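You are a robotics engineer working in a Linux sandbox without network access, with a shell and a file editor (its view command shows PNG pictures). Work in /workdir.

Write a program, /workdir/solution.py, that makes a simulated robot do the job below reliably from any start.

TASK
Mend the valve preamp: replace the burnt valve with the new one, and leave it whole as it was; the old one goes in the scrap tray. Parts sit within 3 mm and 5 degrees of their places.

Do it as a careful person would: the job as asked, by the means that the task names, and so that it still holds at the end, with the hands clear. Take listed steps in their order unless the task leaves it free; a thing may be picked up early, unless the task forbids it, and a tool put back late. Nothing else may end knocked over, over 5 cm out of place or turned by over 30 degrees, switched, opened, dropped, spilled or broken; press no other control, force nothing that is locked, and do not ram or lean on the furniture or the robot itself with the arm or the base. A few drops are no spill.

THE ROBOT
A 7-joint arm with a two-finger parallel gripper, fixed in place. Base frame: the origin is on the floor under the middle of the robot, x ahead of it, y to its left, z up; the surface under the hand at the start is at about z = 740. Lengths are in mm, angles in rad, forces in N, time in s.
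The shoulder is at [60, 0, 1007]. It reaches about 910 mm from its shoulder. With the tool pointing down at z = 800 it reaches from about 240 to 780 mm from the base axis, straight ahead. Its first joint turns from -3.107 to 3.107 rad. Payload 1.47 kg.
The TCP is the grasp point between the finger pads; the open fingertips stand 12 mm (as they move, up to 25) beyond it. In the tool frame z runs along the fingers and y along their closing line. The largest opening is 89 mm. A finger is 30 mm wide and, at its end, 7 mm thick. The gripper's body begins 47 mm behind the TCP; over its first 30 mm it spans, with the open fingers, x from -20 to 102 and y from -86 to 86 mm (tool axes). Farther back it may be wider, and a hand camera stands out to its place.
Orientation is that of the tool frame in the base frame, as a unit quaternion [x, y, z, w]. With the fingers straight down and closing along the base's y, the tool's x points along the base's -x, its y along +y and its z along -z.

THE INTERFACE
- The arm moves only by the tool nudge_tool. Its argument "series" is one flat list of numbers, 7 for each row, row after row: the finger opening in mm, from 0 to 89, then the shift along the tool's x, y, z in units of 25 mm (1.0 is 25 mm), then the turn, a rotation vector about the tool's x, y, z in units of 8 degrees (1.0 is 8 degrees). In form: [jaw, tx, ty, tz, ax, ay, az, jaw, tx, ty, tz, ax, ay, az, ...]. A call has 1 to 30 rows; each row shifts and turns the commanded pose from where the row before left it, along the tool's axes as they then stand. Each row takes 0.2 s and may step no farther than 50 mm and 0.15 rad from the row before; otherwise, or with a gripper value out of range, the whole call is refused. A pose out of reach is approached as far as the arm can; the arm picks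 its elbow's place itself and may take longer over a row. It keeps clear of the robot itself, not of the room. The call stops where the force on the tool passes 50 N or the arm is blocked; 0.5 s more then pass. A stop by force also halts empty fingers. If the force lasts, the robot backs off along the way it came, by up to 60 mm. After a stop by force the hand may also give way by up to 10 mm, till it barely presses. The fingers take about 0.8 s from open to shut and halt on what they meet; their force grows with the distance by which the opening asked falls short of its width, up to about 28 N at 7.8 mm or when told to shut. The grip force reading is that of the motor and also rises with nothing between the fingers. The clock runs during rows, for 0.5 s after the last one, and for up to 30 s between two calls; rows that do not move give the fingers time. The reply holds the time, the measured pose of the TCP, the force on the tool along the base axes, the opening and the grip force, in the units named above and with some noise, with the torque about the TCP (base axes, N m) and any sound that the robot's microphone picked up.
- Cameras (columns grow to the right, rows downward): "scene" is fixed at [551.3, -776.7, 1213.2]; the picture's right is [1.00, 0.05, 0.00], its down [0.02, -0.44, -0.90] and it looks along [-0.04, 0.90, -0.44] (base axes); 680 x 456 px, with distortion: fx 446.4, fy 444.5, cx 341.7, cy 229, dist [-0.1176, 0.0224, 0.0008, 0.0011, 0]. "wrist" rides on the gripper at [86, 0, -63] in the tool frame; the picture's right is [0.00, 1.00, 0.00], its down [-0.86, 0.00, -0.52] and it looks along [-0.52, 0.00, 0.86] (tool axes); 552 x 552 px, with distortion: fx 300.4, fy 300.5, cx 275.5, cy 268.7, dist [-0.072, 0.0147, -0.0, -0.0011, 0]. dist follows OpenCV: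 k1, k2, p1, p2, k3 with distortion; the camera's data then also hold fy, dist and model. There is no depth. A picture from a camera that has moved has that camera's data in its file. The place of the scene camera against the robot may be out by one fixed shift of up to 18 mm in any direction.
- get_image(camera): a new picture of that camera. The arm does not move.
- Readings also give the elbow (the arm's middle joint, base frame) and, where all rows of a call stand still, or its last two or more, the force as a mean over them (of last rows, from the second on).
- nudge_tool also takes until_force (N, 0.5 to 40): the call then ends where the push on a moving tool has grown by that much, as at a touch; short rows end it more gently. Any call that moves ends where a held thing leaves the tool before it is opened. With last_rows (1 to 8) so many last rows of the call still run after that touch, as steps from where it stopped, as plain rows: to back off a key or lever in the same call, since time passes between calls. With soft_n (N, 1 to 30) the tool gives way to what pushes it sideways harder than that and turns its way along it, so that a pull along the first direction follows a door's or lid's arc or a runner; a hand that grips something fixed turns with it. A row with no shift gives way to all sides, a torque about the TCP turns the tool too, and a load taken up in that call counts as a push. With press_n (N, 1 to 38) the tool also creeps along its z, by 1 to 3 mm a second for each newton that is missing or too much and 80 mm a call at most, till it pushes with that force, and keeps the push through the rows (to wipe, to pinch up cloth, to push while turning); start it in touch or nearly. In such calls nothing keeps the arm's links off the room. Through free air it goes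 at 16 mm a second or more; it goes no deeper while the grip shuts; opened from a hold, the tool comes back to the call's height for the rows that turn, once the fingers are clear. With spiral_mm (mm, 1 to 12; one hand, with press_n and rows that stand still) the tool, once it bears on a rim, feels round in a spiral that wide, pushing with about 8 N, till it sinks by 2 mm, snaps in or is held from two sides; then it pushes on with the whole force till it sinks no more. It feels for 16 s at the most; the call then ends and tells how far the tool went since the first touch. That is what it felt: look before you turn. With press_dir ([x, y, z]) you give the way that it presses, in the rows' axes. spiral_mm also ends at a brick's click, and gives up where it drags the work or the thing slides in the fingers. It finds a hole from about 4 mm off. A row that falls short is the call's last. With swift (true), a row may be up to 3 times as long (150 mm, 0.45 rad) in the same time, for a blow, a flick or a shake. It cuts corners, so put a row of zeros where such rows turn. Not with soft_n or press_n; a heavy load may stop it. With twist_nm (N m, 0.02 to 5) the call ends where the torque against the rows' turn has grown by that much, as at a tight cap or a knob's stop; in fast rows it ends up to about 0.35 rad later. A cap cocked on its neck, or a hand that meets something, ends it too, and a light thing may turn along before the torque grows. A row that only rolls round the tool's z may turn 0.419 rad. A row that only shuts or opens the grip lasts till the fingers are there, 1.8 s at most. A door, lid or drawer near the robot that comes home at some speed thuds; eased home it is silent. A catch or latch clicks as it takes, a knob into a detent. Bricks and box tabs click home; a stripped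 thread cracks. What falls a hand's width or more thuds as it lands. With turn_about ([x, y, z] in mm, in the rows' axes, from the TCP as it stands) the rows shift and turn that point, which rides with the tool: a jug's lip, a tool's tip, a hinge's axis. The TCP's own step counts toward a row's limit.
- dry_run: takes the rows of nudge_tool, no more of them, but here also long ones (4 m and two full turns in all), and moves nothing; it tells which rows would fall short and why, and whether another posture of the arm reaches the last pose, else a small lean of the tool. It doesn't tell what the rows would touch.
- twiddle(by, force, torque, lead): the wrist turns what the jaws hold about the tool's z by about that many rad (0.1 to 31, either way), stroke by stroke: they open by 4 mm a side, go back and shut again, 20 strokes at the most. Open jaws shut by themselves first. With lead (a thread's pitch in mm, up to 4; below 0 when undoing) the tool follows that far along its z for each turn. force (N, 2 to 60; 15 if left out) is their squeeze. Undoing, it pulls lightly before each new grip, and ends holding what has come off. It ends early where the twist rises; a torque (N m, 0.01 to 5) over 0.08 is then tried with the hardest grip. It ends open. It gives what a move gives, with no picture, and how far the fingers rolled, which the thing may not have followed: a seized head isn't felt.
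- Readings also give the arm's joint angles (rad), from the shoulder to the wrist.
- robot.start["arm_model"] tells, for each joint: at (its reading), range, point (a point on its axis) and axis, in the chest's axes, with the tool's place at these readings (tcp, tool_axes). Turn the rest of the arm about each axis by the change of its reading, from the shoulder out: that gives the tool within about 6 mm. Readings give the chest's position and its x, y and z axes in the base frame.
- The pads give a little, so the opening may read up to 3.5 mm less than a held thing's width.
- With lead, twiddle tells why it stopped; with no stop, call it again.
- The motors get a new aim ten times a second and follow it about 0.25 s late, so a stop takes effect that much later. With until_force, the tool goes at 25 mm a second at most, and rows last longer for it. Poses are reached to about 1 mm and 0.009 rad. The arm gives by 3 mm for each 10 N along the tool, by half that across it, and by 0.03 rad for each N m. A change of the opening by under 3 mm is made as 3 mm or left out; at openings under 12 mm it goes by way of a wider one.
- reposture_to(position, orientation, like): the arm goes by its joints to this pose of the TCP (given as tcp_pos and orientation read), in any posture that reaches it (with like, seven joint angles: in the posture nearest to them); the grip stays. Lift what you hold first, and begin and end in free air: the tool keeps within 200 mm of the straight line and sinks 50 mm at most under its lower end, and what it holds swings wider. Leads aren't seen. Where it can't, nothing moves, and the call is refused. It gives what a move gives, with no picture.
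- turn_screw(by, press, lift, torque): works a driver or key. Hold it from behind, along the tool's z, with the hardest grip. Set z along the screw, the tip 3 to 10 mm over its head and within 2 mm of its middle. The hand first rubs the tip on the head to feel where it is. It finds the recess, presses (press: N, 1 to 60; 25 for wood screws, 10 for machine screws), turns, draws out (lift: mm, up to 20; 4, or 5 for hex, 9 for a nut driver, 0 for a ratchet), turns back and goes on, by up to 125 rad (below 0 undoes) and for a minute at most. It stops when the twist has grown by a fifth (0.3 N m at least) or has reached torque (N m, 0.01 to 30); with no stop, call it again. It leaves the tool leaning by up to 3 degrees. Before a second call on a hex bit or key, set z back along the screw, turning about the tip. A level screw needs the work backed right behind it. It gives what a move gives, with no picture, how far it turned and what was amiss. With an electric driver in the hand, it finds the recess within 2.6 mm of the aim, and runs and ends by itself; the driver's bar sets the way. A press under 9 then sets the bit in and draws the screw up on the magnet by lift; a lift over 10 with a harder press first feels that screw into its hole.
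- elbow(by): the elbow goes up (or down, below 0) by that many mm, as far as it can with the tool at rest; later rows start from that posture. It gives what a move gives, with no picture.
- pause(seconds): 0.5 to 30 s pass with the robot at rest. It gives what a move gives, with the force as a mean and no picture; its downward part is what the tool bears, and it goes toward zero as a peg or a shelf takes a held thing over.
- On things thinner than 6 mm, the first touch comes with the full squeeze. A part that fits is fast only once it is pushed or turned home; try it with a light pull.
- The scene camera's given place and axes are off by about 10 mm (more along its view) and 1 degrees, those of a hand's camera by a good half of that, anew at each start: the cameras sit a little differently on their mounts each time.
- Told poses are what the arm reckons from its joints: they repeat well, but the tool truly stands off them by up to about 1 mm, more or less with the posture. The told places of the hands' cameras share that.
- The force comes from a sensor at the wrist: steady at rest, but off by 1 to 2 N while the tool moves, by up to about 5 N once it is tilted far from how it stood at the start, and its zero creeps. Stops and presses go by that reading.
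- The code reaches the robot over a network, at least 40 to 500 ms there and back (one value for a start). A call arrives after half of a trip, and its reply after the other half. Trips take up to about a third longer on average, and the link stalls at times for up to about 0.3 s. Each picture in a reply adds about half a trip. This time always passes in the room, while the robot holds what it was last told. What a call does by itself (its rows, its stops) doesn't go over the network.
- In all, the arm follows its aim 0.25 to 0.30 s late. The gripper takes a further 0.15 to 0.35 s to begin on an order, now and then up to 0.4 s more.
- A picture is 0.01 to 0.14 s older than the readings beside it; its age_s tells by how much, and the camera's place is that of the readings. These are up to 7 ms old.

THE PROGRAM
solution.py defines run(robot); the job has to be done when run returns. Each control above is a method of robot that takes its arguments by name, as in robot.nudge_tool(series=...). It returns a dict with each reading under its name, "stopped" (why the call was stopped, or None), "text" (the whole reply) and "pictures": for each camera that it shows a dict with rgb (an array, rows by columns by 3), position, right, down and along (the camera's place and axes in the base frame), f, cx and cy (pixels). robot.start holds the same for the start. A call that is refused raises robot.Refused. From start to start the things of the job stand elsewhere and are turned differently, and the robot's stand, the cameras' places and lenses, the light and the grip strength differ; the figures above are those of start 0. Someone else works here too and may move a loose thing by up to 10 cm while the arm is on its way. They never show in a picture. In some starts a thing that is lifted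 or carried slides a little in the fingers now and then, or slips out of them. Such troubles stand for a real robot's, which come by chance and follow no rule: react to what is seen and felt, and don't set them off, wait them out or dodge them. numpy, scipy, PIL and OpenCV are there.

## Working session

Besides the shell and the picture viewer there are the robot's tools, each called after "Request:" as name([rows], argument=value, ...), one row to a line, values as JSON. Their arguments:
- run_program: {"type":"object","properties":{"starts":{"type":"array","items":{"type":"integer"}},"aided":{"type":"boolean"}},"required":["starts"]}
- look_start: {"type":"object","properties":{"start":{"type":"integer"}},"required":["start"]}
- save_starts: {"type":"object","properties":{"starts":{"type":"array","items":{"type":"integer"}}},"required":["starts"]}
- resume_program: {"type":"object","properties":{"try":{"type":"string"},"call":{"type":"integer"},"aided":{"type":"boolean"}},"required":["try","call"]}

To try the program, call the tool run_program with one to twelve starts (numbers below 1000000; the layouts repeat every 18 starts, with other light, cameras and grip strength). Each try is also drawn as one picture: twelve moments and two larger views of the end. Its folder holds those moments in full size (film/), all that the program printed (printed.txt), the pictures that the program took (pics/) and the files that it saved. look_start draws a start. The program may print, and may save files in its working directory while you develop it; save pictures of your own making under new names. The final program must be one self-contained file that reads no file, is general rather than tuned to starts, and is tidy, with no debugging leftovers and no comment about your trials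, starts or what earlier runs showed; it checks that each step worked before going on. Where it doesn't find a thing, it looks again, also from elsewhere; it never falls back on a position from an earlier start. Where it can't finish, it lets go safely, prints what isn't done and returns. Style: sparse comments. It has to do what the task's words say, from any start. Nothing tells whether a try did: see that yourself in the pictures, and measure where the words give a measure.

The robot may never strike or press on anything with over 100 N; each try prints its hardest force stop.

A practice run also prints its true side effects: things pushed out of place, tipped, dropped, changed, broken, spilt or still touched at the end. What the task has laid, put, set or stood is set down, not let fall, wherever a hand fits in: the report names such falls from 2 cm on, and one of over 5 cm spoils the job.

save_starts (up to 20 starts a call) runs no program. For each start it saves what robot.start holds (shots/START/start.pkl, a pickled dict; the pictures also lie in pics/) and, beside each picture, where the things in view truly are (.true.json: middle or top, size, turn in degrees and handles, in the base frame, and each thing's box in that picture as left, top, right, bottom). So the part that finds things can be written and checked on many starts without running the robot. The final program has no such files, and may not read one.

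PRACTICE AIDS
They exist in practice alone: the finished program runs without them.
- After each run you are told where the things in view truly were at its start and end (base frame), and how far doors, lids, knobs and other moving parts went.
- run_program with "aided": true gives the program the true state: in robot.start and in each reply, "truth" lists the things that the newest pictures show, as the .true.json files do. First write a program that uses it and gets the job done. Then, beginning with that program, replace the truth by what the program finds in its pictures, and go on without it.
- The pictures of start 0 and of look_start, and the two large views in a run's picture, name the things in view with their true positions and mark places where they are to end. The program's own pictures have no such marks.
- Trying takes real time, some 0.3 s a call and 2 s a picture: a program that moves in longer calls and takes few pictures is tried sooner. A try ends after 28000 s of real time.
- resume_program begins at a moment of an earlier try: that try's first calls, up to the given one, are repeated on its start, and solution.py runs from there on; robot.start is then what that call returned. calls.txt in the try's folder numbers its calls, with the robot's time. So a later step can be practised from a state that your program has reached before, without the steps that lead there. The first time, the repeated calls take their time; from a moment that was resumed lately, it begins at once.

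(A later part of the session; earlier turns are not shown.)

Request:
resume_program(try="runs/008_start0", call=12, aided=true)

```text
start 0: the program ran to its end; ended at 169 s after 65 calls; force stops 0; side effects: none; picture: runs/009_start0/film.png
truly, at the start (base frame, mm): valve preamp middle [442.0, -6.0, 792.0], turned -105.0 degrees; new valve middle [485.0, 259.0, 755.0], turned -69.0 degrees; shield can middle [444.0, 45.0, 843.0], turned -105.0 degrees; guard cage middle [444.0, 45.0, 855.0], turned -105.0 degrees; scrap tray top [601.0, -271.0, 744.0], turned -67.0 degrees; valve holder middle [590.0, 220.0, 751.0], turned -90.0 degrees
truly, at the end (base frame, mm): valve preamp middle [438.0, -4.0, 792.0], turned -103.0 degrees; new valve middle [485.0, 259.0, 755.0], turned -69.0 degrees; shield can middle [437.0, 47.0, 843.0], turned -102.0 degrees; guard cage middle [599.0, -117.0, 801.0], turned -105.0 degrees; burnt valve middle [437.0, 47.0, 841.0], turned -103.0 degrees; scrap tray top [601.0, -271.0, 744.0], turned -67.0 degrees; valve holder middle [590.0, 220.0, 751.0], turned -90.0 degrees; scrap tray middle [601.0, -271.0, 752.0], turned -67.0 degrees; preamp leaflet middle [867.0, 27.0, 873.0], turned -71.0 degrees
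 26.1  t 150.8 []
move [443.9  45.5 902.9] err [ 0.2 -0.4 -0.7] [0.24 0.08 0.14] F [0.1, -0.5, -0.1] M [0.08, 0.01, 0.0] w 40.0 26.9  t 151.6 []
   fine [ 0.1 -0.2  0.2] [ 0.2  -0.26  0.07]
move [443.9  45.5 872.9] err [ 0.4 -0.4  3. ] [0.24 0.08 0.14] F [0.4, -0.1, 1.0] M [0.03, 0.1, 0.0] w 40.0 25.8 stopped in row 10: the force on the tool changed by as much as was asked; the commanded pose now lies on the row's line, as far along as the tool got t 154.3 []
grip 60 59.5 0.0 [0.3, -0.3, 0.3] [444.3  45.1 875.8]
move [444.   45.3 930. ] err [-0.8  0.3 -0.7] [ 0.   -0.   -0.13] F [0.7, -0.2, 0.2] M [0.04, 0.12, -0.01] w 59.5 0.0  t 156.5 []
{'name': 'shield can', 'centre': [437.0, 47.0, 844.0], 'size': [41.0, 41.0, 86.0], 'yaw': -102.0, 'tilt': 0, 'foot_top_z': [801.0, 887.0]}
grip 20 19.6 0.1 [0.6, -0.5, -0.1] [443.2  45.8 929.7]
move [444.   45.3 900. ] err [-0.2  0.5 12.2] [0. 0. 0.] F [0.2, -0.5, 1.1] M [0.07, 0.06, 0.0] w 19.6 0.0 stopped in row 11: the force on the tool changed by as much as was asked; the commanded pose now lies on the row's line, as far along as the tool got t 160.6 []
move [443.8  45.8 900.2] err [ 0.8 -0.2 12. ] [ 0.02  0.11 -0.13] F [-0.1, -0.7, 1.3] M [0.09, 0.08, 0.0] w 19.6 0.3 stopped in row 7: the force on the tool changed by as much as was asked; the commanded pose now lies on the row's line, as far along as the tool got t 162.5 []
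{'name': 'shield can', 'centre': [438.0, 47.0, 844.0], 'size': [41.0, 41.0, 86.0], 'yaw': -102.0, 'tilt': 0, 'foot_top_z': [801.0, 888.0]}
move [444.6  45.6 900.2] err [ 0.2 -0.2 12. ] [-0.   -0.    0.13] F [-0.2, -0.5, 1.6] M [0.05, 0.1, 0.0] w 19.6 0.2 stopped in row 10: the force on the tool changed by as much as was asked; the commanded pose now lies on the row's line, as far along as the tool got t 165.0 []
{'name': 'shield can', 'centre': [438.0, 47.0, 844.0], 'size': [41.0, 41.0, 86.0], 'yaw': -102.0, 'tilt': 0, 'foot_top_z': [801.0, 888.0]}
move [444.8  45.4 900.2] err [ 1.8  0.2 10.9] [-0.27 -0.31 -0.  ] F [0.5, -0.1, 0.1] M [0.02, 0.08, -0.01] w 19.6 0.1 stopped in row 12: the force on the tool changed by as much as was asked; the commanded pose now lies on the row's line, as far along as the tool got t 167.9 ['heardsnap']
{'name': 'shield can', 'centre': [437.0, 47.0, 843.0], 'size': [41.0, 41.0, 86.0], 'yaw': -102.0, 'tilt': 0, 'foot_top_z': [800.0, 886.0]}
move [444.   45.3 960. ] err [-0.1  0.4 -0.3] [ 0.1  -0.13  0.  ] F [0.1, -0.7, -0.5] M [0.11, 0.03, 0.0] w 19.6 0.0  t 168.9 []
```

```bash
cd /workdir; cat runs/009_start0/printed.txt | sed 's/: the force on the tool changed.*got//; s/stopped in row 8: it sank.*one//; s/.size.: \[[^]]*\], //' | grep -v '^\[\]' | grep -E "====|still|name|heard|stopped" | cut -c1-230
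```

```text
===== 0 0 0
move [444.5  45.9 916.1] err [ 0.7 -0.1  8.3] [0.24 0.08 0.01] F [0.1, -0.2, 0.2] M [0.05, 0.05, 0.01] w 26.0 28.2 stopped in row 8 t 17.4 []
still {'press_n': 28, 'spiral_mm': 3} [445.4  43.4 922.4] [0.0, 3.0, 4.3] [0.38, -0.14, -0.03] None 34.6 ['mean force: [-0.51, -0.15, 7.23]', 'the tool went since the first touch: [0.3, -2.7, -1.7]']
{'name': 'guard cage', 'centre': [445.0, 44.0, 857.0], 'yaw': -105.0, 'tilt': 1, 'foot_top_z': [795.0, 918.0]}
===== 1.5 0 2
move [447.2   46.42 918.  ] err [-0.8  -1.82  9.7 ] [-0.86  0.56  0.28] F [-0.1, -0.3, -1.6] M [0.05, 0.0, 0.01] w 26.0 27.5 stopped in row 6 t 39.6 []
still {'press_n': 28, 'spiral_mm': 3} [444.6  45.2 919.2] [-1.4, -0.5, 1.7] [0.01, 0.04, 0.02] snap 43.3 ['mean force: [-2.18, 0.15, 11.2]', 'the tool went since the first touch: [-2.4, -0.5, -8.1]', 'heard: snap', '']
{'name': 'guard cage', 'centre': [444.0, 45.0, 855.0], 'yaw': -105.0, 'tilt': 0, 'foot_top_z': [794.0, 916.0]}
move [444.6  45.2 936. ] err [ 0.8 -0.5  0.6] [ 0.01  0.11 -0.11] F [0.3, -0.3, -1.7] M [0.05, 0.05, 0.0] w 25.6 28.4  t 45.1 ['heardpop']
===== 0 0 0
move [443.   45.7 915.4] err [ 0.4 -0.2  5.1] [-0.24 -0.08  0.12] F [0.1, -0.2, 0.5] M [0.01, 0.02, 0.0] w 25.6 27.9 stopped in row 9 t 49.1 []
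{'name': 'guard cage', 'centre': [443.0, 46.0, 856.0], 'yaw': -105.0, 'tilt': 0, 'foot_top_z': [795.0, 917.0]}
move [444.   45.3 930. ] err [ 0.8  0.2 11.6] [ 0.03  0.23 -0.  ] F [0.1, -0.3, 0.6] M [0.05, 0.03, 0.01] w 0.0 21.9 stopped in row 11 t 55.7 []
move [444.8  45.5 929.6] err [ 0.2  0.1 12. ] [0. 0. 0.] F [-0.2, -0.5, 1.4] M [0.05, 0.05, 0.01] w 0.0 22.7 stopped in row 6 t 57.3 []
{'name': 'guard cage', 'centre': [443.0, 46.0, 856.0], 'yaw': -105.0, 'tilt': 0, 'foot_top_z': [795.0, 918.0]}
move [445.   45.6 929.6] err [ 0.1  0.3 12.1] [ 0.1  -0.13  0.11] F [-0.3, -0.5, 2.1] M [0.03, 0.06, 0.02] w 0.0 22.3 stopped in row 8 t 59.6 []
{'name': 'guard cage', 'centre': [443.0, 46.0, 856.0], 'yaw': -105.0, 'tilt': 0, 'foot_top_z': [795.0, 918.0]}
move [445.1  45.9 929.7] err [ 0.5 -0.2 12. ] [ 0.23 -0.03 -0.11] F [-0.3, -0.3, 2.9] M [0.03, -0.02, 0.0] w 0.0 22.9 stopped in row 11 t 62.4 []
{'name': 'guard cage', 'centre': [443.0, 46.0, 856.0], 'yaw': -105.0, 'tilt': 0, 'foot_top_z': [795.0, 917.0]}
move [445.6  45.7 929.7] err [ 2.   0.2 10.9] [0.24 0.08 0.  ] F [-0.8, -0.3, 1.1] M [0.06, 0.04, 0.0] w 0.0 22.6 stopped in row 12 t 65.4 ['heardsnap']
{'name': 'guard cage', 'centre': [443.0, 46.0, 855.0], 'yaw': -105.0, 'tilt': 0, 'foot_top_z': [794.0, 916.0]}
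move [444.   45.3 936. ] err [0.3 0.5 0.8] [ 0.07 -0.36 -0.  ] F [0.1, 0.0, -1.4] M [0.0, 0.02, 0.01] w 26.0 28.1  t 72.9 ['heardpop']
move [ 600. -120.  850.] err [ 0.3  2.2 18.2] [ 0.33 -0.16 -0.06] F [0.4, -0.5, 0.1] M [0.07, 0.05, -0.03] w 26.0 27.4 stopped in row 7 t 81.1 []
move [444.   45.3 902. ] err [-0.6 -1.6 -0.2] [-0.24 -0.08  0.11] F [0.6, -0.3, -0.1] M [0.04, 0.1, 0.0] w 40.8 27.9  t 93.0 ['heardpop']
===== 0 0 0
move [444.6  46.8 872.5] err [-0.4 -0.8  9. ] [-0.4  -0.41 -0.12] F [0.9, 0.1, 0.2] M [0.09, 0.02, 0.0] w 40.8 27.9 stopped in row 9 t 96.9 []
still {'press_n': 28, 'spiral_mm': 3} [443.2  45.1 880.9] [3.2, 2.7, 6.7] [0.16, -0.18, -0.03] None 114.2 ['mean force: [0.75, -0.39, 7.63]', 'the tool went since the first touch: [-1.0, -1.0, -0.6]']
{'name': 'shield can', 'centre': [440.0, 46.0, 844.0], 'yaw': -100.0, 'tilt': 0, 'foot_top_z': [801.0, 888.0]}
===== 1.5 0 2
move [450.    46.12 877.9 ] err [-4.1  -1.62 16.5 ] [-0.07  1.39 -0.77] F [0.2, -0.3, 0.0] M [0.05, 0.03, 0.0] w 40.8 27.2 stopped in row 5 t 119.5 []
still {'press_n': 28, 'spiral_mm': 3} [444.2  45.7 840.7] [0.6, -0.5, 1.4] [0.01, 0.1, 0.0] snap 128.3 ['mean force: [-0.36, -1.2, 11.74]', 'the tool went since the first touch: [-2.2, 1.0, -53.7]', 'heard: snap', '']
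{'name': 'shield can', 'centre': [440.0, 47.0, 843.0], 'yaw': -96.0, 'tilt': 0, 'foot_top_z': [800.0, 886.0]}
move [444.2  45.7 902. ] err [ 0.2 -0.2 -0.2] [-0.11  0.02  0.02] F [0.6, 0.0, -0.5] M [0.0, 0.09, -0.02] w 40.0 26.6  t 133.1 ['heardpop']
===== -1 1 2
still {'press_n': 28, 'spiral_mm': 3} [443.2  45.9 840.2] [-0.4, 0.0, 1.4] [0.08, 0.06, -0.01] snap 145.3 ['mean force: [-2.28, -0.92, 7.79]', 'the tool went since the first touch: [-0.5, -0.3, -16.0]', 'heard: snap', '']
{'name': 'shield can', 'centre': [439.0, 47.0, 843.0], 'yaw': -92.0, 'tilt': 0, 'foot_top_z': [800.0, 886.0]}
move [443.2  45.9 902. ] err [-0.1  0.5 -0.4] [0. 0. 0.] F [0.4, -0.2, -0.3] M [0.02, 0.06, 0.0] w 40.0 26.2  t 150.1 ['heardpop']
===== 0 0 0
move [443.9  45.5 872.9] err [ 0.4 -0.4  3. ] [0.24 0.08 0.14] F [0.4, -0.1, 1.0] M [0.03, 0.1, 0.0] w 40.0 25.8 stopped in row 10 t 154.3 []
{'name': 'shield can', 'centre': [437.0, 47.0, 844.0], 'yaw': -102.0, 'tilt': 0, 'foot_top_z': [801.0, 887.0]}
move [444.   45.3 900. ] err [-0.2  0.5 12.2] [0. 0. 0.] F [0.2, -0.5, 1.1] M [0.07, 0.06, 0.0] w 19.6 0.0 stopped in row 11 t 160.6 []
move [443.8  45.8 900.2] err [ 0.8 -0.2 12. ] [ 0.02  0.11 -0.13] F [-0.1, -0.7, 1.3] M [0.09, 0.08, 0.0] w 19.6 0.3 stopped in row 7 t 162.5 []
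{'name': 'shield can', 'centre': [438.0, 47.0, 844.0], 'yaw': -102.0, 'tilt': 0, 'foot_top_z': [801.0, 888.0]}
move [444.6  45.6 900.2] err [ 0.2 -0.2 12. ] [-0.   -0.    0.13] F [-0.2, -0.5, 1.6] M [0.05, 0.1, 0.0] w 19.6 0.2 stopped in row 10 t 165.0 []
{'name': 'shield can', 'centre': [438.0, 47.0, 844.0], 'yaw': -102.0, 'tilt': 0, 'foot_top_z': [801.0, 888.0]}
move [444.8  45.4 900.2] err [ 1.8  0.2 10.9] [-0.27 -0.31 -0.  ] F [0.5, -0.1, 0.1] M [0.02, 0.08, -0.01] w 19.6 0.1 stopped in row 12 t 167.9 ['heardsnap']
{'name': 'shield can', 'centre': [437.0, 47.0, 843.0], 'yaw': -102.0, 'tilt': 0, 'foot_top_z': [800.0, 886.0]}
```

```bash
cd /workdir; cat > dev/p0_head.py <<'EOF'
"""Replace the burnt valve of the preamp. Lengths in mm, angles in rad, base frame."""
import cv2
import numpy as np
from scipy import ndimage
from scipy.spatial.transform import Rotation

TABLE = 740.0
UP = np.array([0.0, 0.0, 1.0])
DOWN = np.diag([-1.0, 1.0, -1.0])
rad = np.radians


class Trouble(Exception):
    """A step did not work out."""


def unit(v):
    v = np.asarray(v, float)
    return v / np.linalg.norm(v, axis=-1, keepdims=True)


def turn(vector):
    return Rotation.from_rotvec(vector).as_matrix()


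def turn_of(matrix):
    return Rotation.from_matrix(matrix).as_rotvec()


def rx(angle):
    return turn([angle, 0, 0])


def ry(angle):
    return turn([0, angle, 0])


def rz(angle):
    return turn([0, 0, angle])


def wrap(angle, period=2 * np.pi):
    return (angle + period / 2) % period - period / 2


def heading(v):
    return np.arctan2(v[1], v[0])


def pose(position=(0, 0, 0), rotation=None):
    T = np.eye(4)
    T[:3, 3] = position
    if rotation is not None:
        T[:3, :3] = rotation
    return T


def inverse(T):
    return pose(-T[:3, :3].T @ T[:3, 3], T[:3, :3].T)


def carry(T, points):
    return np.asarray(points, float) @ T[:3, :3].T + T[:3, 3]


def shifted(T, by):
    return pose(T[:3, 3] + by, T[:3, :3])


def apart(A, B):
    return np.linalg.norm(A[:3, 3] - B[:3, 3])


EOF
cat > dev/p1_kin.py <<'EOF'
# ---------------------------------------------------------------- kinematics

class Kinematics:
    def __init__(self, start):
        model = start["arm_model"]
        chest = pose(start["chest position"], np.array(start["chest axes"]).T)
        self.at = np.array(model["at"])
        self.low, self.high = np.array(model["range"]).T
        self.points = carry(chest, model["point"])
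        self.axes = unit(np.array(model["axis"]) @ chest[:3, :3].T)
        self.tool = chest @ pose(model["tcp"], turn(turn_of(np.array(model["tool_axes"]).T)))
        self.shoulder = self.points[1]

    def forward(self, q):
        """Tool poses, joint points and joint axes for rows of joint angles."""
        n = len(q)
        R, t = np.tile(np.eye(3), (n, 1, 1)), np.zeros((n, 3))
        points, axes = np.empty((n, 7, 3)), np.empty((n, 7, 3))
        for j in range(7):
            points[:, j], axes[:, j] = R @ self.points[j] + t, R @ self.axes[j]
            R = R @ turn(np.outer(q[:, j] - self.at[j], self.axes[j]))
            t = points[:, j] - R @ self.points[j]
        T = np.tile(np.eye(4), (n, 1, 1))
        T[:, :3, :3], T[:, :3, 3] = R, t
        return T @ self.tool, points, axes

    def solve(self, targets, seeds=None):
        """Elbow-up postures for tool poses, and how awkward each is (inf: out of reach)."""
        targets = np.asarray(targets)
        n = len(targets)
        if seeds is None:
            wrist = targets[:, :3, 3] - 240 * targets[:, :3, 2] - self.shoulder
            q = np.tile([0.0, 0.1, 0.0, 1.7, 0.0, 1.3, 0.0], (n, 1))
            q[:, 0] = heading(wrist.T)
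        else:
            q = np.array(np.broadcast_to(seeds, (n, 7)))
        for i in range(30):
            T, points, axes = self.forward(q)
            error = np.hstack([(targets[:, :3, 3] - T[:, :3, 3]) / 300,
                               turn_of(targets[:, :3, :3] @ T[:, :3, :3].transpose(0, 2, 1))])
            if i == 0 and seeds is None:
                local = T[:, :3, :3].transpose(0, 2, 1) @ targets[:, :3, :3]
                q[:, 6] = np.arctan2(local[:, 1, 0] - local[:, 0, 1], local[:, 0, 0] + local[:, 1, 1])
                continue
            J = np.concatenate([np.cross(axes, T[:, None, :3, 3] - points) / 300, axes], 2)
            J[:, 2] = 0
            normal = J @ J.transpose(0, 2, 1) + np.eye(7) * 2e-3
            step = np.linalg.solve(normal, J @ error[..., None])[..., 0]
            q += step / np.maximum(1, np.abs(step).max(1, keepdims=True) / 0.5)
            q[:, :6] = np.clip(q[:, :6], self.low[:6], self.high[:6])
            q[:, 6] = wrap(q[:, 6])
        room = np.minimum(q - self.low, self.high - q).min(1)
        stretch = np.linalg.norm(points[:, 5] - self.shoulder, axis=1)
        cost = (np.maximum(0, 0.7 - room) * 3 + np.maximum(0, stretch - 640) / 40
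                + np.maximum(0, 0.6 - np.abs(q[:, 5])) * 3 + np.maximum(0, np.abs(q[:, 4]) - 1.0))
        cost[(np.linalg.norm(error, axis=1) > 4e-3) | (room < 0.15)] = np.inf
        return q, cost


EOF
cat dev/p0_head.py dev/p1_kin.py > dev/core.py; cd dev; python3 -c "
from core import *
import pickle,time
np.set_printoptions(precision=2,suppress=True,linewidth=200)
s=pickle.load(open('../shots/0/start.pkl','rb'))
K=Kinematics(s)
T,P,A=K.forward(np.array([[2.03, -0.838, -1.531, 1.653, -1.065, 1.196, -2.548],[-0.291, -0.188, 0.407, 2.463, 0.099, 0.855, -2.85],[0]*7]))
print(T[:,:3,3],P[2],A[2])
for zz in [770,817,900,1000,1150]:
  for tilt in [-45,-20,0,10,20,45]:
    xs=np.arange(200,1000,10)
    t=time.time()
    q,c=K.solve([pose([x,0,zz],ry(rad(-tilt))@rz(np.pi)@DOWN) for x in xs])
    ok=np.isfinite(c); print(zz,tilt,xs[ok].min()-60,xs[ok].max()-60,ok.sum(),q[ok][-1],c[ok][-1],q[ok][0],round(time.time()-t,3))
"

```

```text
[[ 683.26    0.8  1047.14]
 [ 442.64   46.69  890.17]
 [ -41.15   -0.22 1889.49]] [[  59.9    -0.12 1007.1 ]
 [  59.9    -0.12 1007.1 ]
 [  59.95   -0.16 1300.13]
 [ 112.4    -0.14 1300.13]
 [  34.9    -0.18 1642.67]
 [  34.9    -0.18 1642.67]
 [ -41.09   -0.18 1739.69]] [[ 0.  0.  1.]
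 [ 0.  1.  0.]
 [ 0.  0.  1.]
 [ 0.  1. -0.]
 [ 0. -0.  1.]
 [ 0.  1.  0.]
 [ 0. -0.  1.]]
770 -45 140 520 39 [0.   1.24 0.   0.72 0.   1.98 0.  ] 0.022555449658761974 [0.   0.07 0.   2.73 0.   1.12 0.  ] 0.026
770 -20 170 630 47 [ 0.    1.22  0.    0.66 -0.    1.61  0.  ] 0.08454526050275035 [ 0.   -0.3   0.    2.99  0.    0.8   0.  ] 0.025
770 0 260 720 47 [ 0.    1.25  0.    0.64 -0.    1.25  0.  ] 0.11501077449777804 [ 0.   -0.24  0.    2.99  0.    0.39  0.  ] 0.022
770 10 300 760 47 [ 0.    1.25  0.    0.68 -0.    1.03  0.  ] 0.05951308317831376 [ 0.   -0.15  0.    3.   -0.    0.12  0.  ] 0.022
770 20 340 800 47 [ 0.    1.32  0.    0.62 -0.    0.85  0.  ] 0.20487354149833392 [ 0.   -0.01  0.    2.98  0.   -0.18 -0.  ] 0.023
770 45 370 860 50 [ 0.    1.42  0.    0.68 -0.    0.25  0.  ] 1.2961906963020915 [ 0.    0.5   0.    2.99  0.   -1.14  0.  ] 0.025
817 -45 140 520 39 [0.   1.18 0.   0.69 0.   2.06 0.  ] 0.04948892359999775 [ 0.   -0.1   0.    2.72  0.    1.31  0.  ] 0.024
817 -20 160 630 48 [ 0.    1.2   0.    0.57 -0.    1.73  0.  ] 0.40341059881547314 [ 0.   -0.55  0.    2.98  0.    1.06  0.  ] 0.026
817 0 250 720 48 [ 0.    1.21  0.    0.57 -0.    1.36  0.  ] 0.3928905797430562 [ 0.   -0.5   0.    2.99  0.    0.65  0.  ] 0.025
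817 10 300 760 47 [ 0.    1.19  0.    0.66 -0.    1.12  0.  ] 0.0892186183995051 [ 0.   -0.39  0.    2.98 -0.    0.38  0.  ] 0.026
817 20 340 800 47 [ 0.    1.24  0.    0.64 -0.    0.92  0.  ] 0.14512044744952787 [ 0.   -0.27  0.    2.99 -0.    0.07  0.  ] 0.025
817 45 400 870 48 [ 0.    1.39  0.    0.6  -0.    0.36  0.  ] 0.984240792434842 [ 0.    0.2   0.    2.99  0.   -0.83  0.  ] 0.026
900 -45 140 510 38 [0.   1.05 0.   0.68 0.   2.19 0.  ] 0.05949178081205275 [ 0.   -0.33  0.    2.64  0.    1.62  0.  ] 0.024
900 -20 140 610 48 [ 0.    0.99  0.    0.71 -0.    1.79  0.  ] 0.026091147079696952 [ 0.   -0.87  0.    2.89  0.    1.47  0.  ] 0.025
900 0 190 710 53 [ 0.    1.18  0.    0.4  -0.    1.56  0.  ] 0.9580245851607773 [ 0.   -1.08  0.    3.    0.    1.22  0.  ] 0.025
900 10 250 750 51 [ 0.    1.07  0.    0.64 -0.    1.25  0.  ] 0.11793422319852094 [ 0.   -0.95  0.    3.   -0.    0.91  0.  ] 0.025
900 20 310 790 49 [ 0.    1.08  0.    0.7  -0.    1.02  0.  ] 0.04666341132237619 [ 0.   -0.76  0.    2.99 -0.    0.56  0.  ] 0.023
900 45 410 870 47 [ 0.    1.21  0.    0.69 -0.    0.45  0.  ] 0.5008190349487812 [ 0.   -0.27  0.    3.    0.   -0.37 -0.  ] 0.023
1000 -45 140 490 36 [0.   1.05 0.   0.4  0.   2.48 0.  ] 0.9659118586985252 [ 0.   -0.46  0.    2.44  0.    1.95  0.  ] 0.021
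1000 -20 140 580 45 [ 0.    0.86  0.    0.65 -0.    1.98  0.  ] 0.09779556936452138 [ 0.   -0.9   0.    2.62  0.    1.78  0.  ] 0.025
1000 0 140 680 55 [ 0.    1.02  0.    0.4  -0.    1.72  0.  ] 0.9659089055980563 [ 0.   -1.3   0.    2.77 -0.    1.67  0.  ] 0.023
1000 10 140 720 59 [ 0.    0.88  0.    0.69 -0.    1.4   0.  ] 0.055236184720868664 [ 0.   -1.53  0.    2.86 -0.    1.64  0.  ] 0.022
1000 20 140 770 64 [ 0.    0.97  0.    0.6  -0.    1.22  0.  ] 0.2751134751346457 [ 0.   -1.78  0.    2.94 -0.    1.64  0.  ] 0.022
1000 45 370 860 50 [ 0.    1.06  0.    0.69 -0.    0.61  0.  ] 0.04839771346377688 [ 0.   -0.87  0.    3.   -0.    0.23  0.  ] 0.023
1150 -45 140 410 28 [0.   0.72 0.   0.52 0.   2.69 0.  ] 1.0413516001150862 [ 0.   -0.45  0.    2.    0.    2.38  0.  ] 0.021
1150 -20 140 490 36 [0.   0.58 0.   0.67 0.   2.25 0.  ] 0.08039721412599761 [ 0.   -0.76  0.    2.1   0.    2.15  0.  ] 0.023
1150 0 140 590 46 [ 0.    0.63  0.    0.62 -0.    1.9   0.  ] 0.21597129248734703 [ 0.   -1.04  0.    2.24 -0.    1.94  0.  ] 0.024
1150 10 140 650 52 [ 0.    0.78  0.    0.4  -0.    1.78  0.  ] 0.9659099201923874 [ 0.   -1.2   0.    2.32 -0.    1.84  0.  ] 0.022
1150 20 140 700 57 [ 0.    0.73  0.    0.58 -0.    1.49  0.  ] 0.37589058360733973 [ 0.   -1.36  0.    2.42 -0.    1.74  0.  ] 0.023
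1150 45 170 820 66 [ 0.    0.91  0.    0.51 -0.    0.93  0.  ] 0.6005986490239663 [ 0.24 -1.72  0.    2.69 -0.17  1.4   0.2 ] 0.022
```

```bash
cd /workdir; cat dev/core.py > solution.py; cat >> solution.py <<'EOF'
import pickle
np.set_printoptions(precision=2,suppress=True,linewidth=200)
def run(robot):
    K=Kinematics(robot.start)
    def go(T):
        q,c=K.solve([T])
        o=robot.reposture_to(position=T[:3,3].tolist(),orientation=Rotation.from_matrix(T[:3,:3]).as_quat().tolist(),like=q[0].tolist())
        print(q[0],c,np.array(o['joint angles']),o['tcp_pos']-T[:3,3],o['time'],o['stopped']); return o
    def pic(n,o):
        p=robot.get_image(camera='scene'); p['o']=o; pickle.dump(p,open(n+'.pkl','wb'))
    for i,a in enumerate([0,90,180]):
        o=go(pose([535,-400,930],rz(rad(a+5))@DOWN)); pic(f'h{i}',o)
        if i==1:
            o=robot.nudge_tool(series=[45,0,0,0,0,0,0]); pic('h1b',o); print(o['tcp_pos'],o['joint angles'])
    print(o['text'])
    for i in range(6):
        o=robot.nudge_tool(series=[45,0,0,0,0,0,0]*10); print(o['tcp_pos'],o['joint angles'])
    o=robot.nudge_tool(series=[45,0,-1,0,0,0,0]*15); print(o['tcp_pos'],o['joint angles'])
    o=go(pose([500,200,1000],rz(rad(160))@ry(0.6)@DOWN))
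    o=robot.nudge_tool(series=[45,0,0,1,0,0,0]*4); print(o['tcp_pos'],o['joint angles'])
    o=go(pose([500,200,1000],rz(rad(60))@DOWN))
    o=robot.nudge_tool(series=[45,0,0,1,0,0,0]*4); print(o['tcp_pos'],o['joint angles'])
    o=robot.nudge_tool(series=[45,0,0,0,0,0,0]*10); print(o['tcp_pos'],o['joint angles'])
    o=go(pose([500,200,1000],rz(rad(-20))@DOWN))
    o=robot.nudge_tool(series=[45,0,0,1,0,0,0]*4); print(o['tcp_pos'],o['joint angles'])
    print(robot.dry_run(series=[45,0,0,1,0,0,0,45,30,0,0,0,0,0]))
EOF
```

```text
(no output)
```

Request:
run_program(starts=[0])

```text
start 0: the program ran to its end; ended at 50 s after 23 calls; force stops 0; side effects: none; picture: runs/010_start0/film.png
truly, at the start (base frame, mm): valve preamp middle [442.0, -6.0, 792.0], turned -105.0 degrees; new valve middle [485.0, 259.0, 755.0], turned -69.0 degrees; shield can middle [444.0, 45.0, 843.0], turned -105.0 degrees; guard cage middle [444.0, 45.0, 855.0], turned -105.0 degrees; scrap tray top [601.0, -271.0, 744.0], turned -67.0 degrees; valve holder middle [590.0, 220.0, 751.0], turned -90.0 degrees
truly, at the end (base frame, mm): valve preamp middle [442.0, -6.0, 792.0], turned -105.0 degrees; new valve middle [485.0, 259.0, 755.0], turned -69.0 degrees; shield can middle [444.0, 45.0, 843.0], turned -105.0 degrees; guard cage middle [444.0, 45.0, 855.0], turned -105.0 degrees; scrap tray top [601.0, -271.0, 744.0], turned -67.0 degrees; valve holder middle [590.0, 220.0, 751.0], turned -90.0 degrees; preamp leaflet middle [867.0, 27.0, 873.0], turned -71.0 degrees
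[-0.7   0.55  0.    1.39 -0.    1.2   2.35] [0.] [-0.66  0.55 -0.06  1.39  0.03  1.2   2.33] [ 0.6 -0.5  0.2] 6.1 None
[-0.7   0.55  0.    1.4  -0.    1.2   0.78] [0.] [-0.71  0.55  0.02  1.4  -0.01  1.2   0.79] [-0.3  0.  -0.1] 8.7 None
[534.6, -400.1, 929.9] [-0.714, 0.548, 0.019, 1.396, -0.012, 1.196, 0.792]
[-0.7   0.55  0.    1.4  -0.    1.2  -0.79] [0.] [-0.71  0.55  0.02  1.4  -0.01  1.19 -0.78] [-0.1  0.1 -0.2] 13.0 None
time: 13.0
tcp_pos: [534.9, -399.9, 929.8]
orientation: [0.999, 0.044, 0.001, 0.0]
force: [0.0, -0.5, 0.5]
moment: [0.07, 0.01, 0.0]
width: 44.9
grip_force: 0.0
joint angles: [-0.714, 0.548, 0.017, 1.398, -0.009, 1.194, -0.782]
elbow: [210.0, -127.9, 1230.0]
chest position: [-0.1, -0.1, 1007.1]
chest axes: [[1.0, 0.0, 0.0], [0.0, 1.0, 0.0], [0.0, 0.0, 1.0]]
[534.9, -399.9, 929.8] [-0.712, 0.548, 0.017, 1.398, -0.009, 1.194, -0.78]
[534.9, -399.9, 929.8] [-0.712, 0.548, 0.017, 1.398, -0.009, 1.194, -0.78]
[534.9, -399.9, 929.8] [-0.712, 0.548, 0.017, 1.398, -0.009, 1.194, -0.78]
[534.9, -399.9, 929.8] [-0.712, 0.548, 0.017, 1.398, -0.009, 1.194, -0.78]
[534.9, -399.9, 929.8] [-0.712, 0.548, 0.017, 1.398, -0.009, 1.194, -0.78]
[534.9, -399.9, 929.8] [-0.712, 0.548, 0.017, 1.398, -0.009, 1.194, -0.78]
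[502.6, -26.2, 930.5] [-0.318, -0.049, 0.257, 2.204, 0.014, 0.981, -0.154]
[ 0.59 -0.2   0.    2.31 -0.7   0.78  1.38] [0.] [ 0.55 -0.2   0.04  2.31 -0.69  0.78  1.38] [-0.3  0.2  0. ] 34.8 None
[553.3, 181.2, 917.8] [0.459, 0.049, -0.012, 2.279, -0.885, 0.55, 1.51]
[ 0.43  0.03  0.    1.92 -0.    1.2   2.52] [0.5] [ 0.44  0.02 -0.01  1.92 -0.    1.2   2.52] [-0.7  0.5  0.2] 38.1 None
[500.0, 199.5, 900.2] [0.431, 0.12, -0.005, 2.096, -0.003, 0.927, 2.52]
[499.9, 199.5, 900.3] [0.431, 0.12, -0.005, 2.098, -0.003, 0.925, 2.52]
[ 0.43  0.03  0.    1.92 -0.    1.2  -2.37] [0.03] [ 0.26  0.02  0.17  1.92 -0.01  1.2  -2.36] [ 0.1  0.4 -0.2] 48.4 None
[499.7, 199.8, 899.2] [0.26, 0.126, 0.173, 2.096, -0.03, 0.927, -2.344]
{'stopped': None, 'text': 'every row is in reach', 'every row is in reach': '', 'pictures': {}}
```

```bash
cd /workdir; cat > dev/handpic.py <<'EOF'
from core import *
import pickle
ims=[]
for n in ['h0','h1','h1b','h2']:
    p=pickle.load(open(f'../runs/010_start0/{n}.pkl','rb')); o=p['o']; c=p['pictures']['scene']
    T=pose(o['tcp_pos'],Rotation.from_quat(o['orientation']).as_matrix())
    Rc=np.array([c['right'],c['down'],c['along']])
    # rectify onto the tool's plane that faces the camera
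    ax=0 if n in('h0','h2') else 1
    u,v=np.meshgrid(np.arange(-150,150,.5),np.arange(-300,50,.5))
    P=np.zeros(u.shape+(3,)); P[...,ax]=u; P[...,2]=v
    W=carry(T,P.reshape(-1,3))
    uv,_=cv2.projectPoints((W-c['position'])@Rc.T,np.zeros(3),np.zeros(3),np.array([[c['f'],0,c['cx']],[0,c['fy'],c['cy']],[0,0,1]]),c['dist'])
    im=cv2.remap(c['rgb'][...,::-1].copy(),uv.reshape(u.shape+(2,)).astype('f4'),None,cv2.INTER_CUBIC)
    im=(255*(im/255.)**0.7).astype('u1')
    for g in range(-140,150,20): cv2.line(im,(2*g+300,0),(2*g+300,700),(0,255,0) if g==0 else (0,120,255) if g%100==0 else (160,160,60),1)
    for g in range(-300,50,20): cv2.line(im,(0,2*g+600),(600,2*g+600),(0,255,0) if g==0 else (0,120,255) if g%100==0 else (160,160,60),1)
    ims.append(im)
cv2.imwrite('../m.png',np.vstack([np.hstack(ims[:2]),np.hstack(ims[2:])]))
EOF
cd dev; python3 handpic.py
```

```text
(no output)
```

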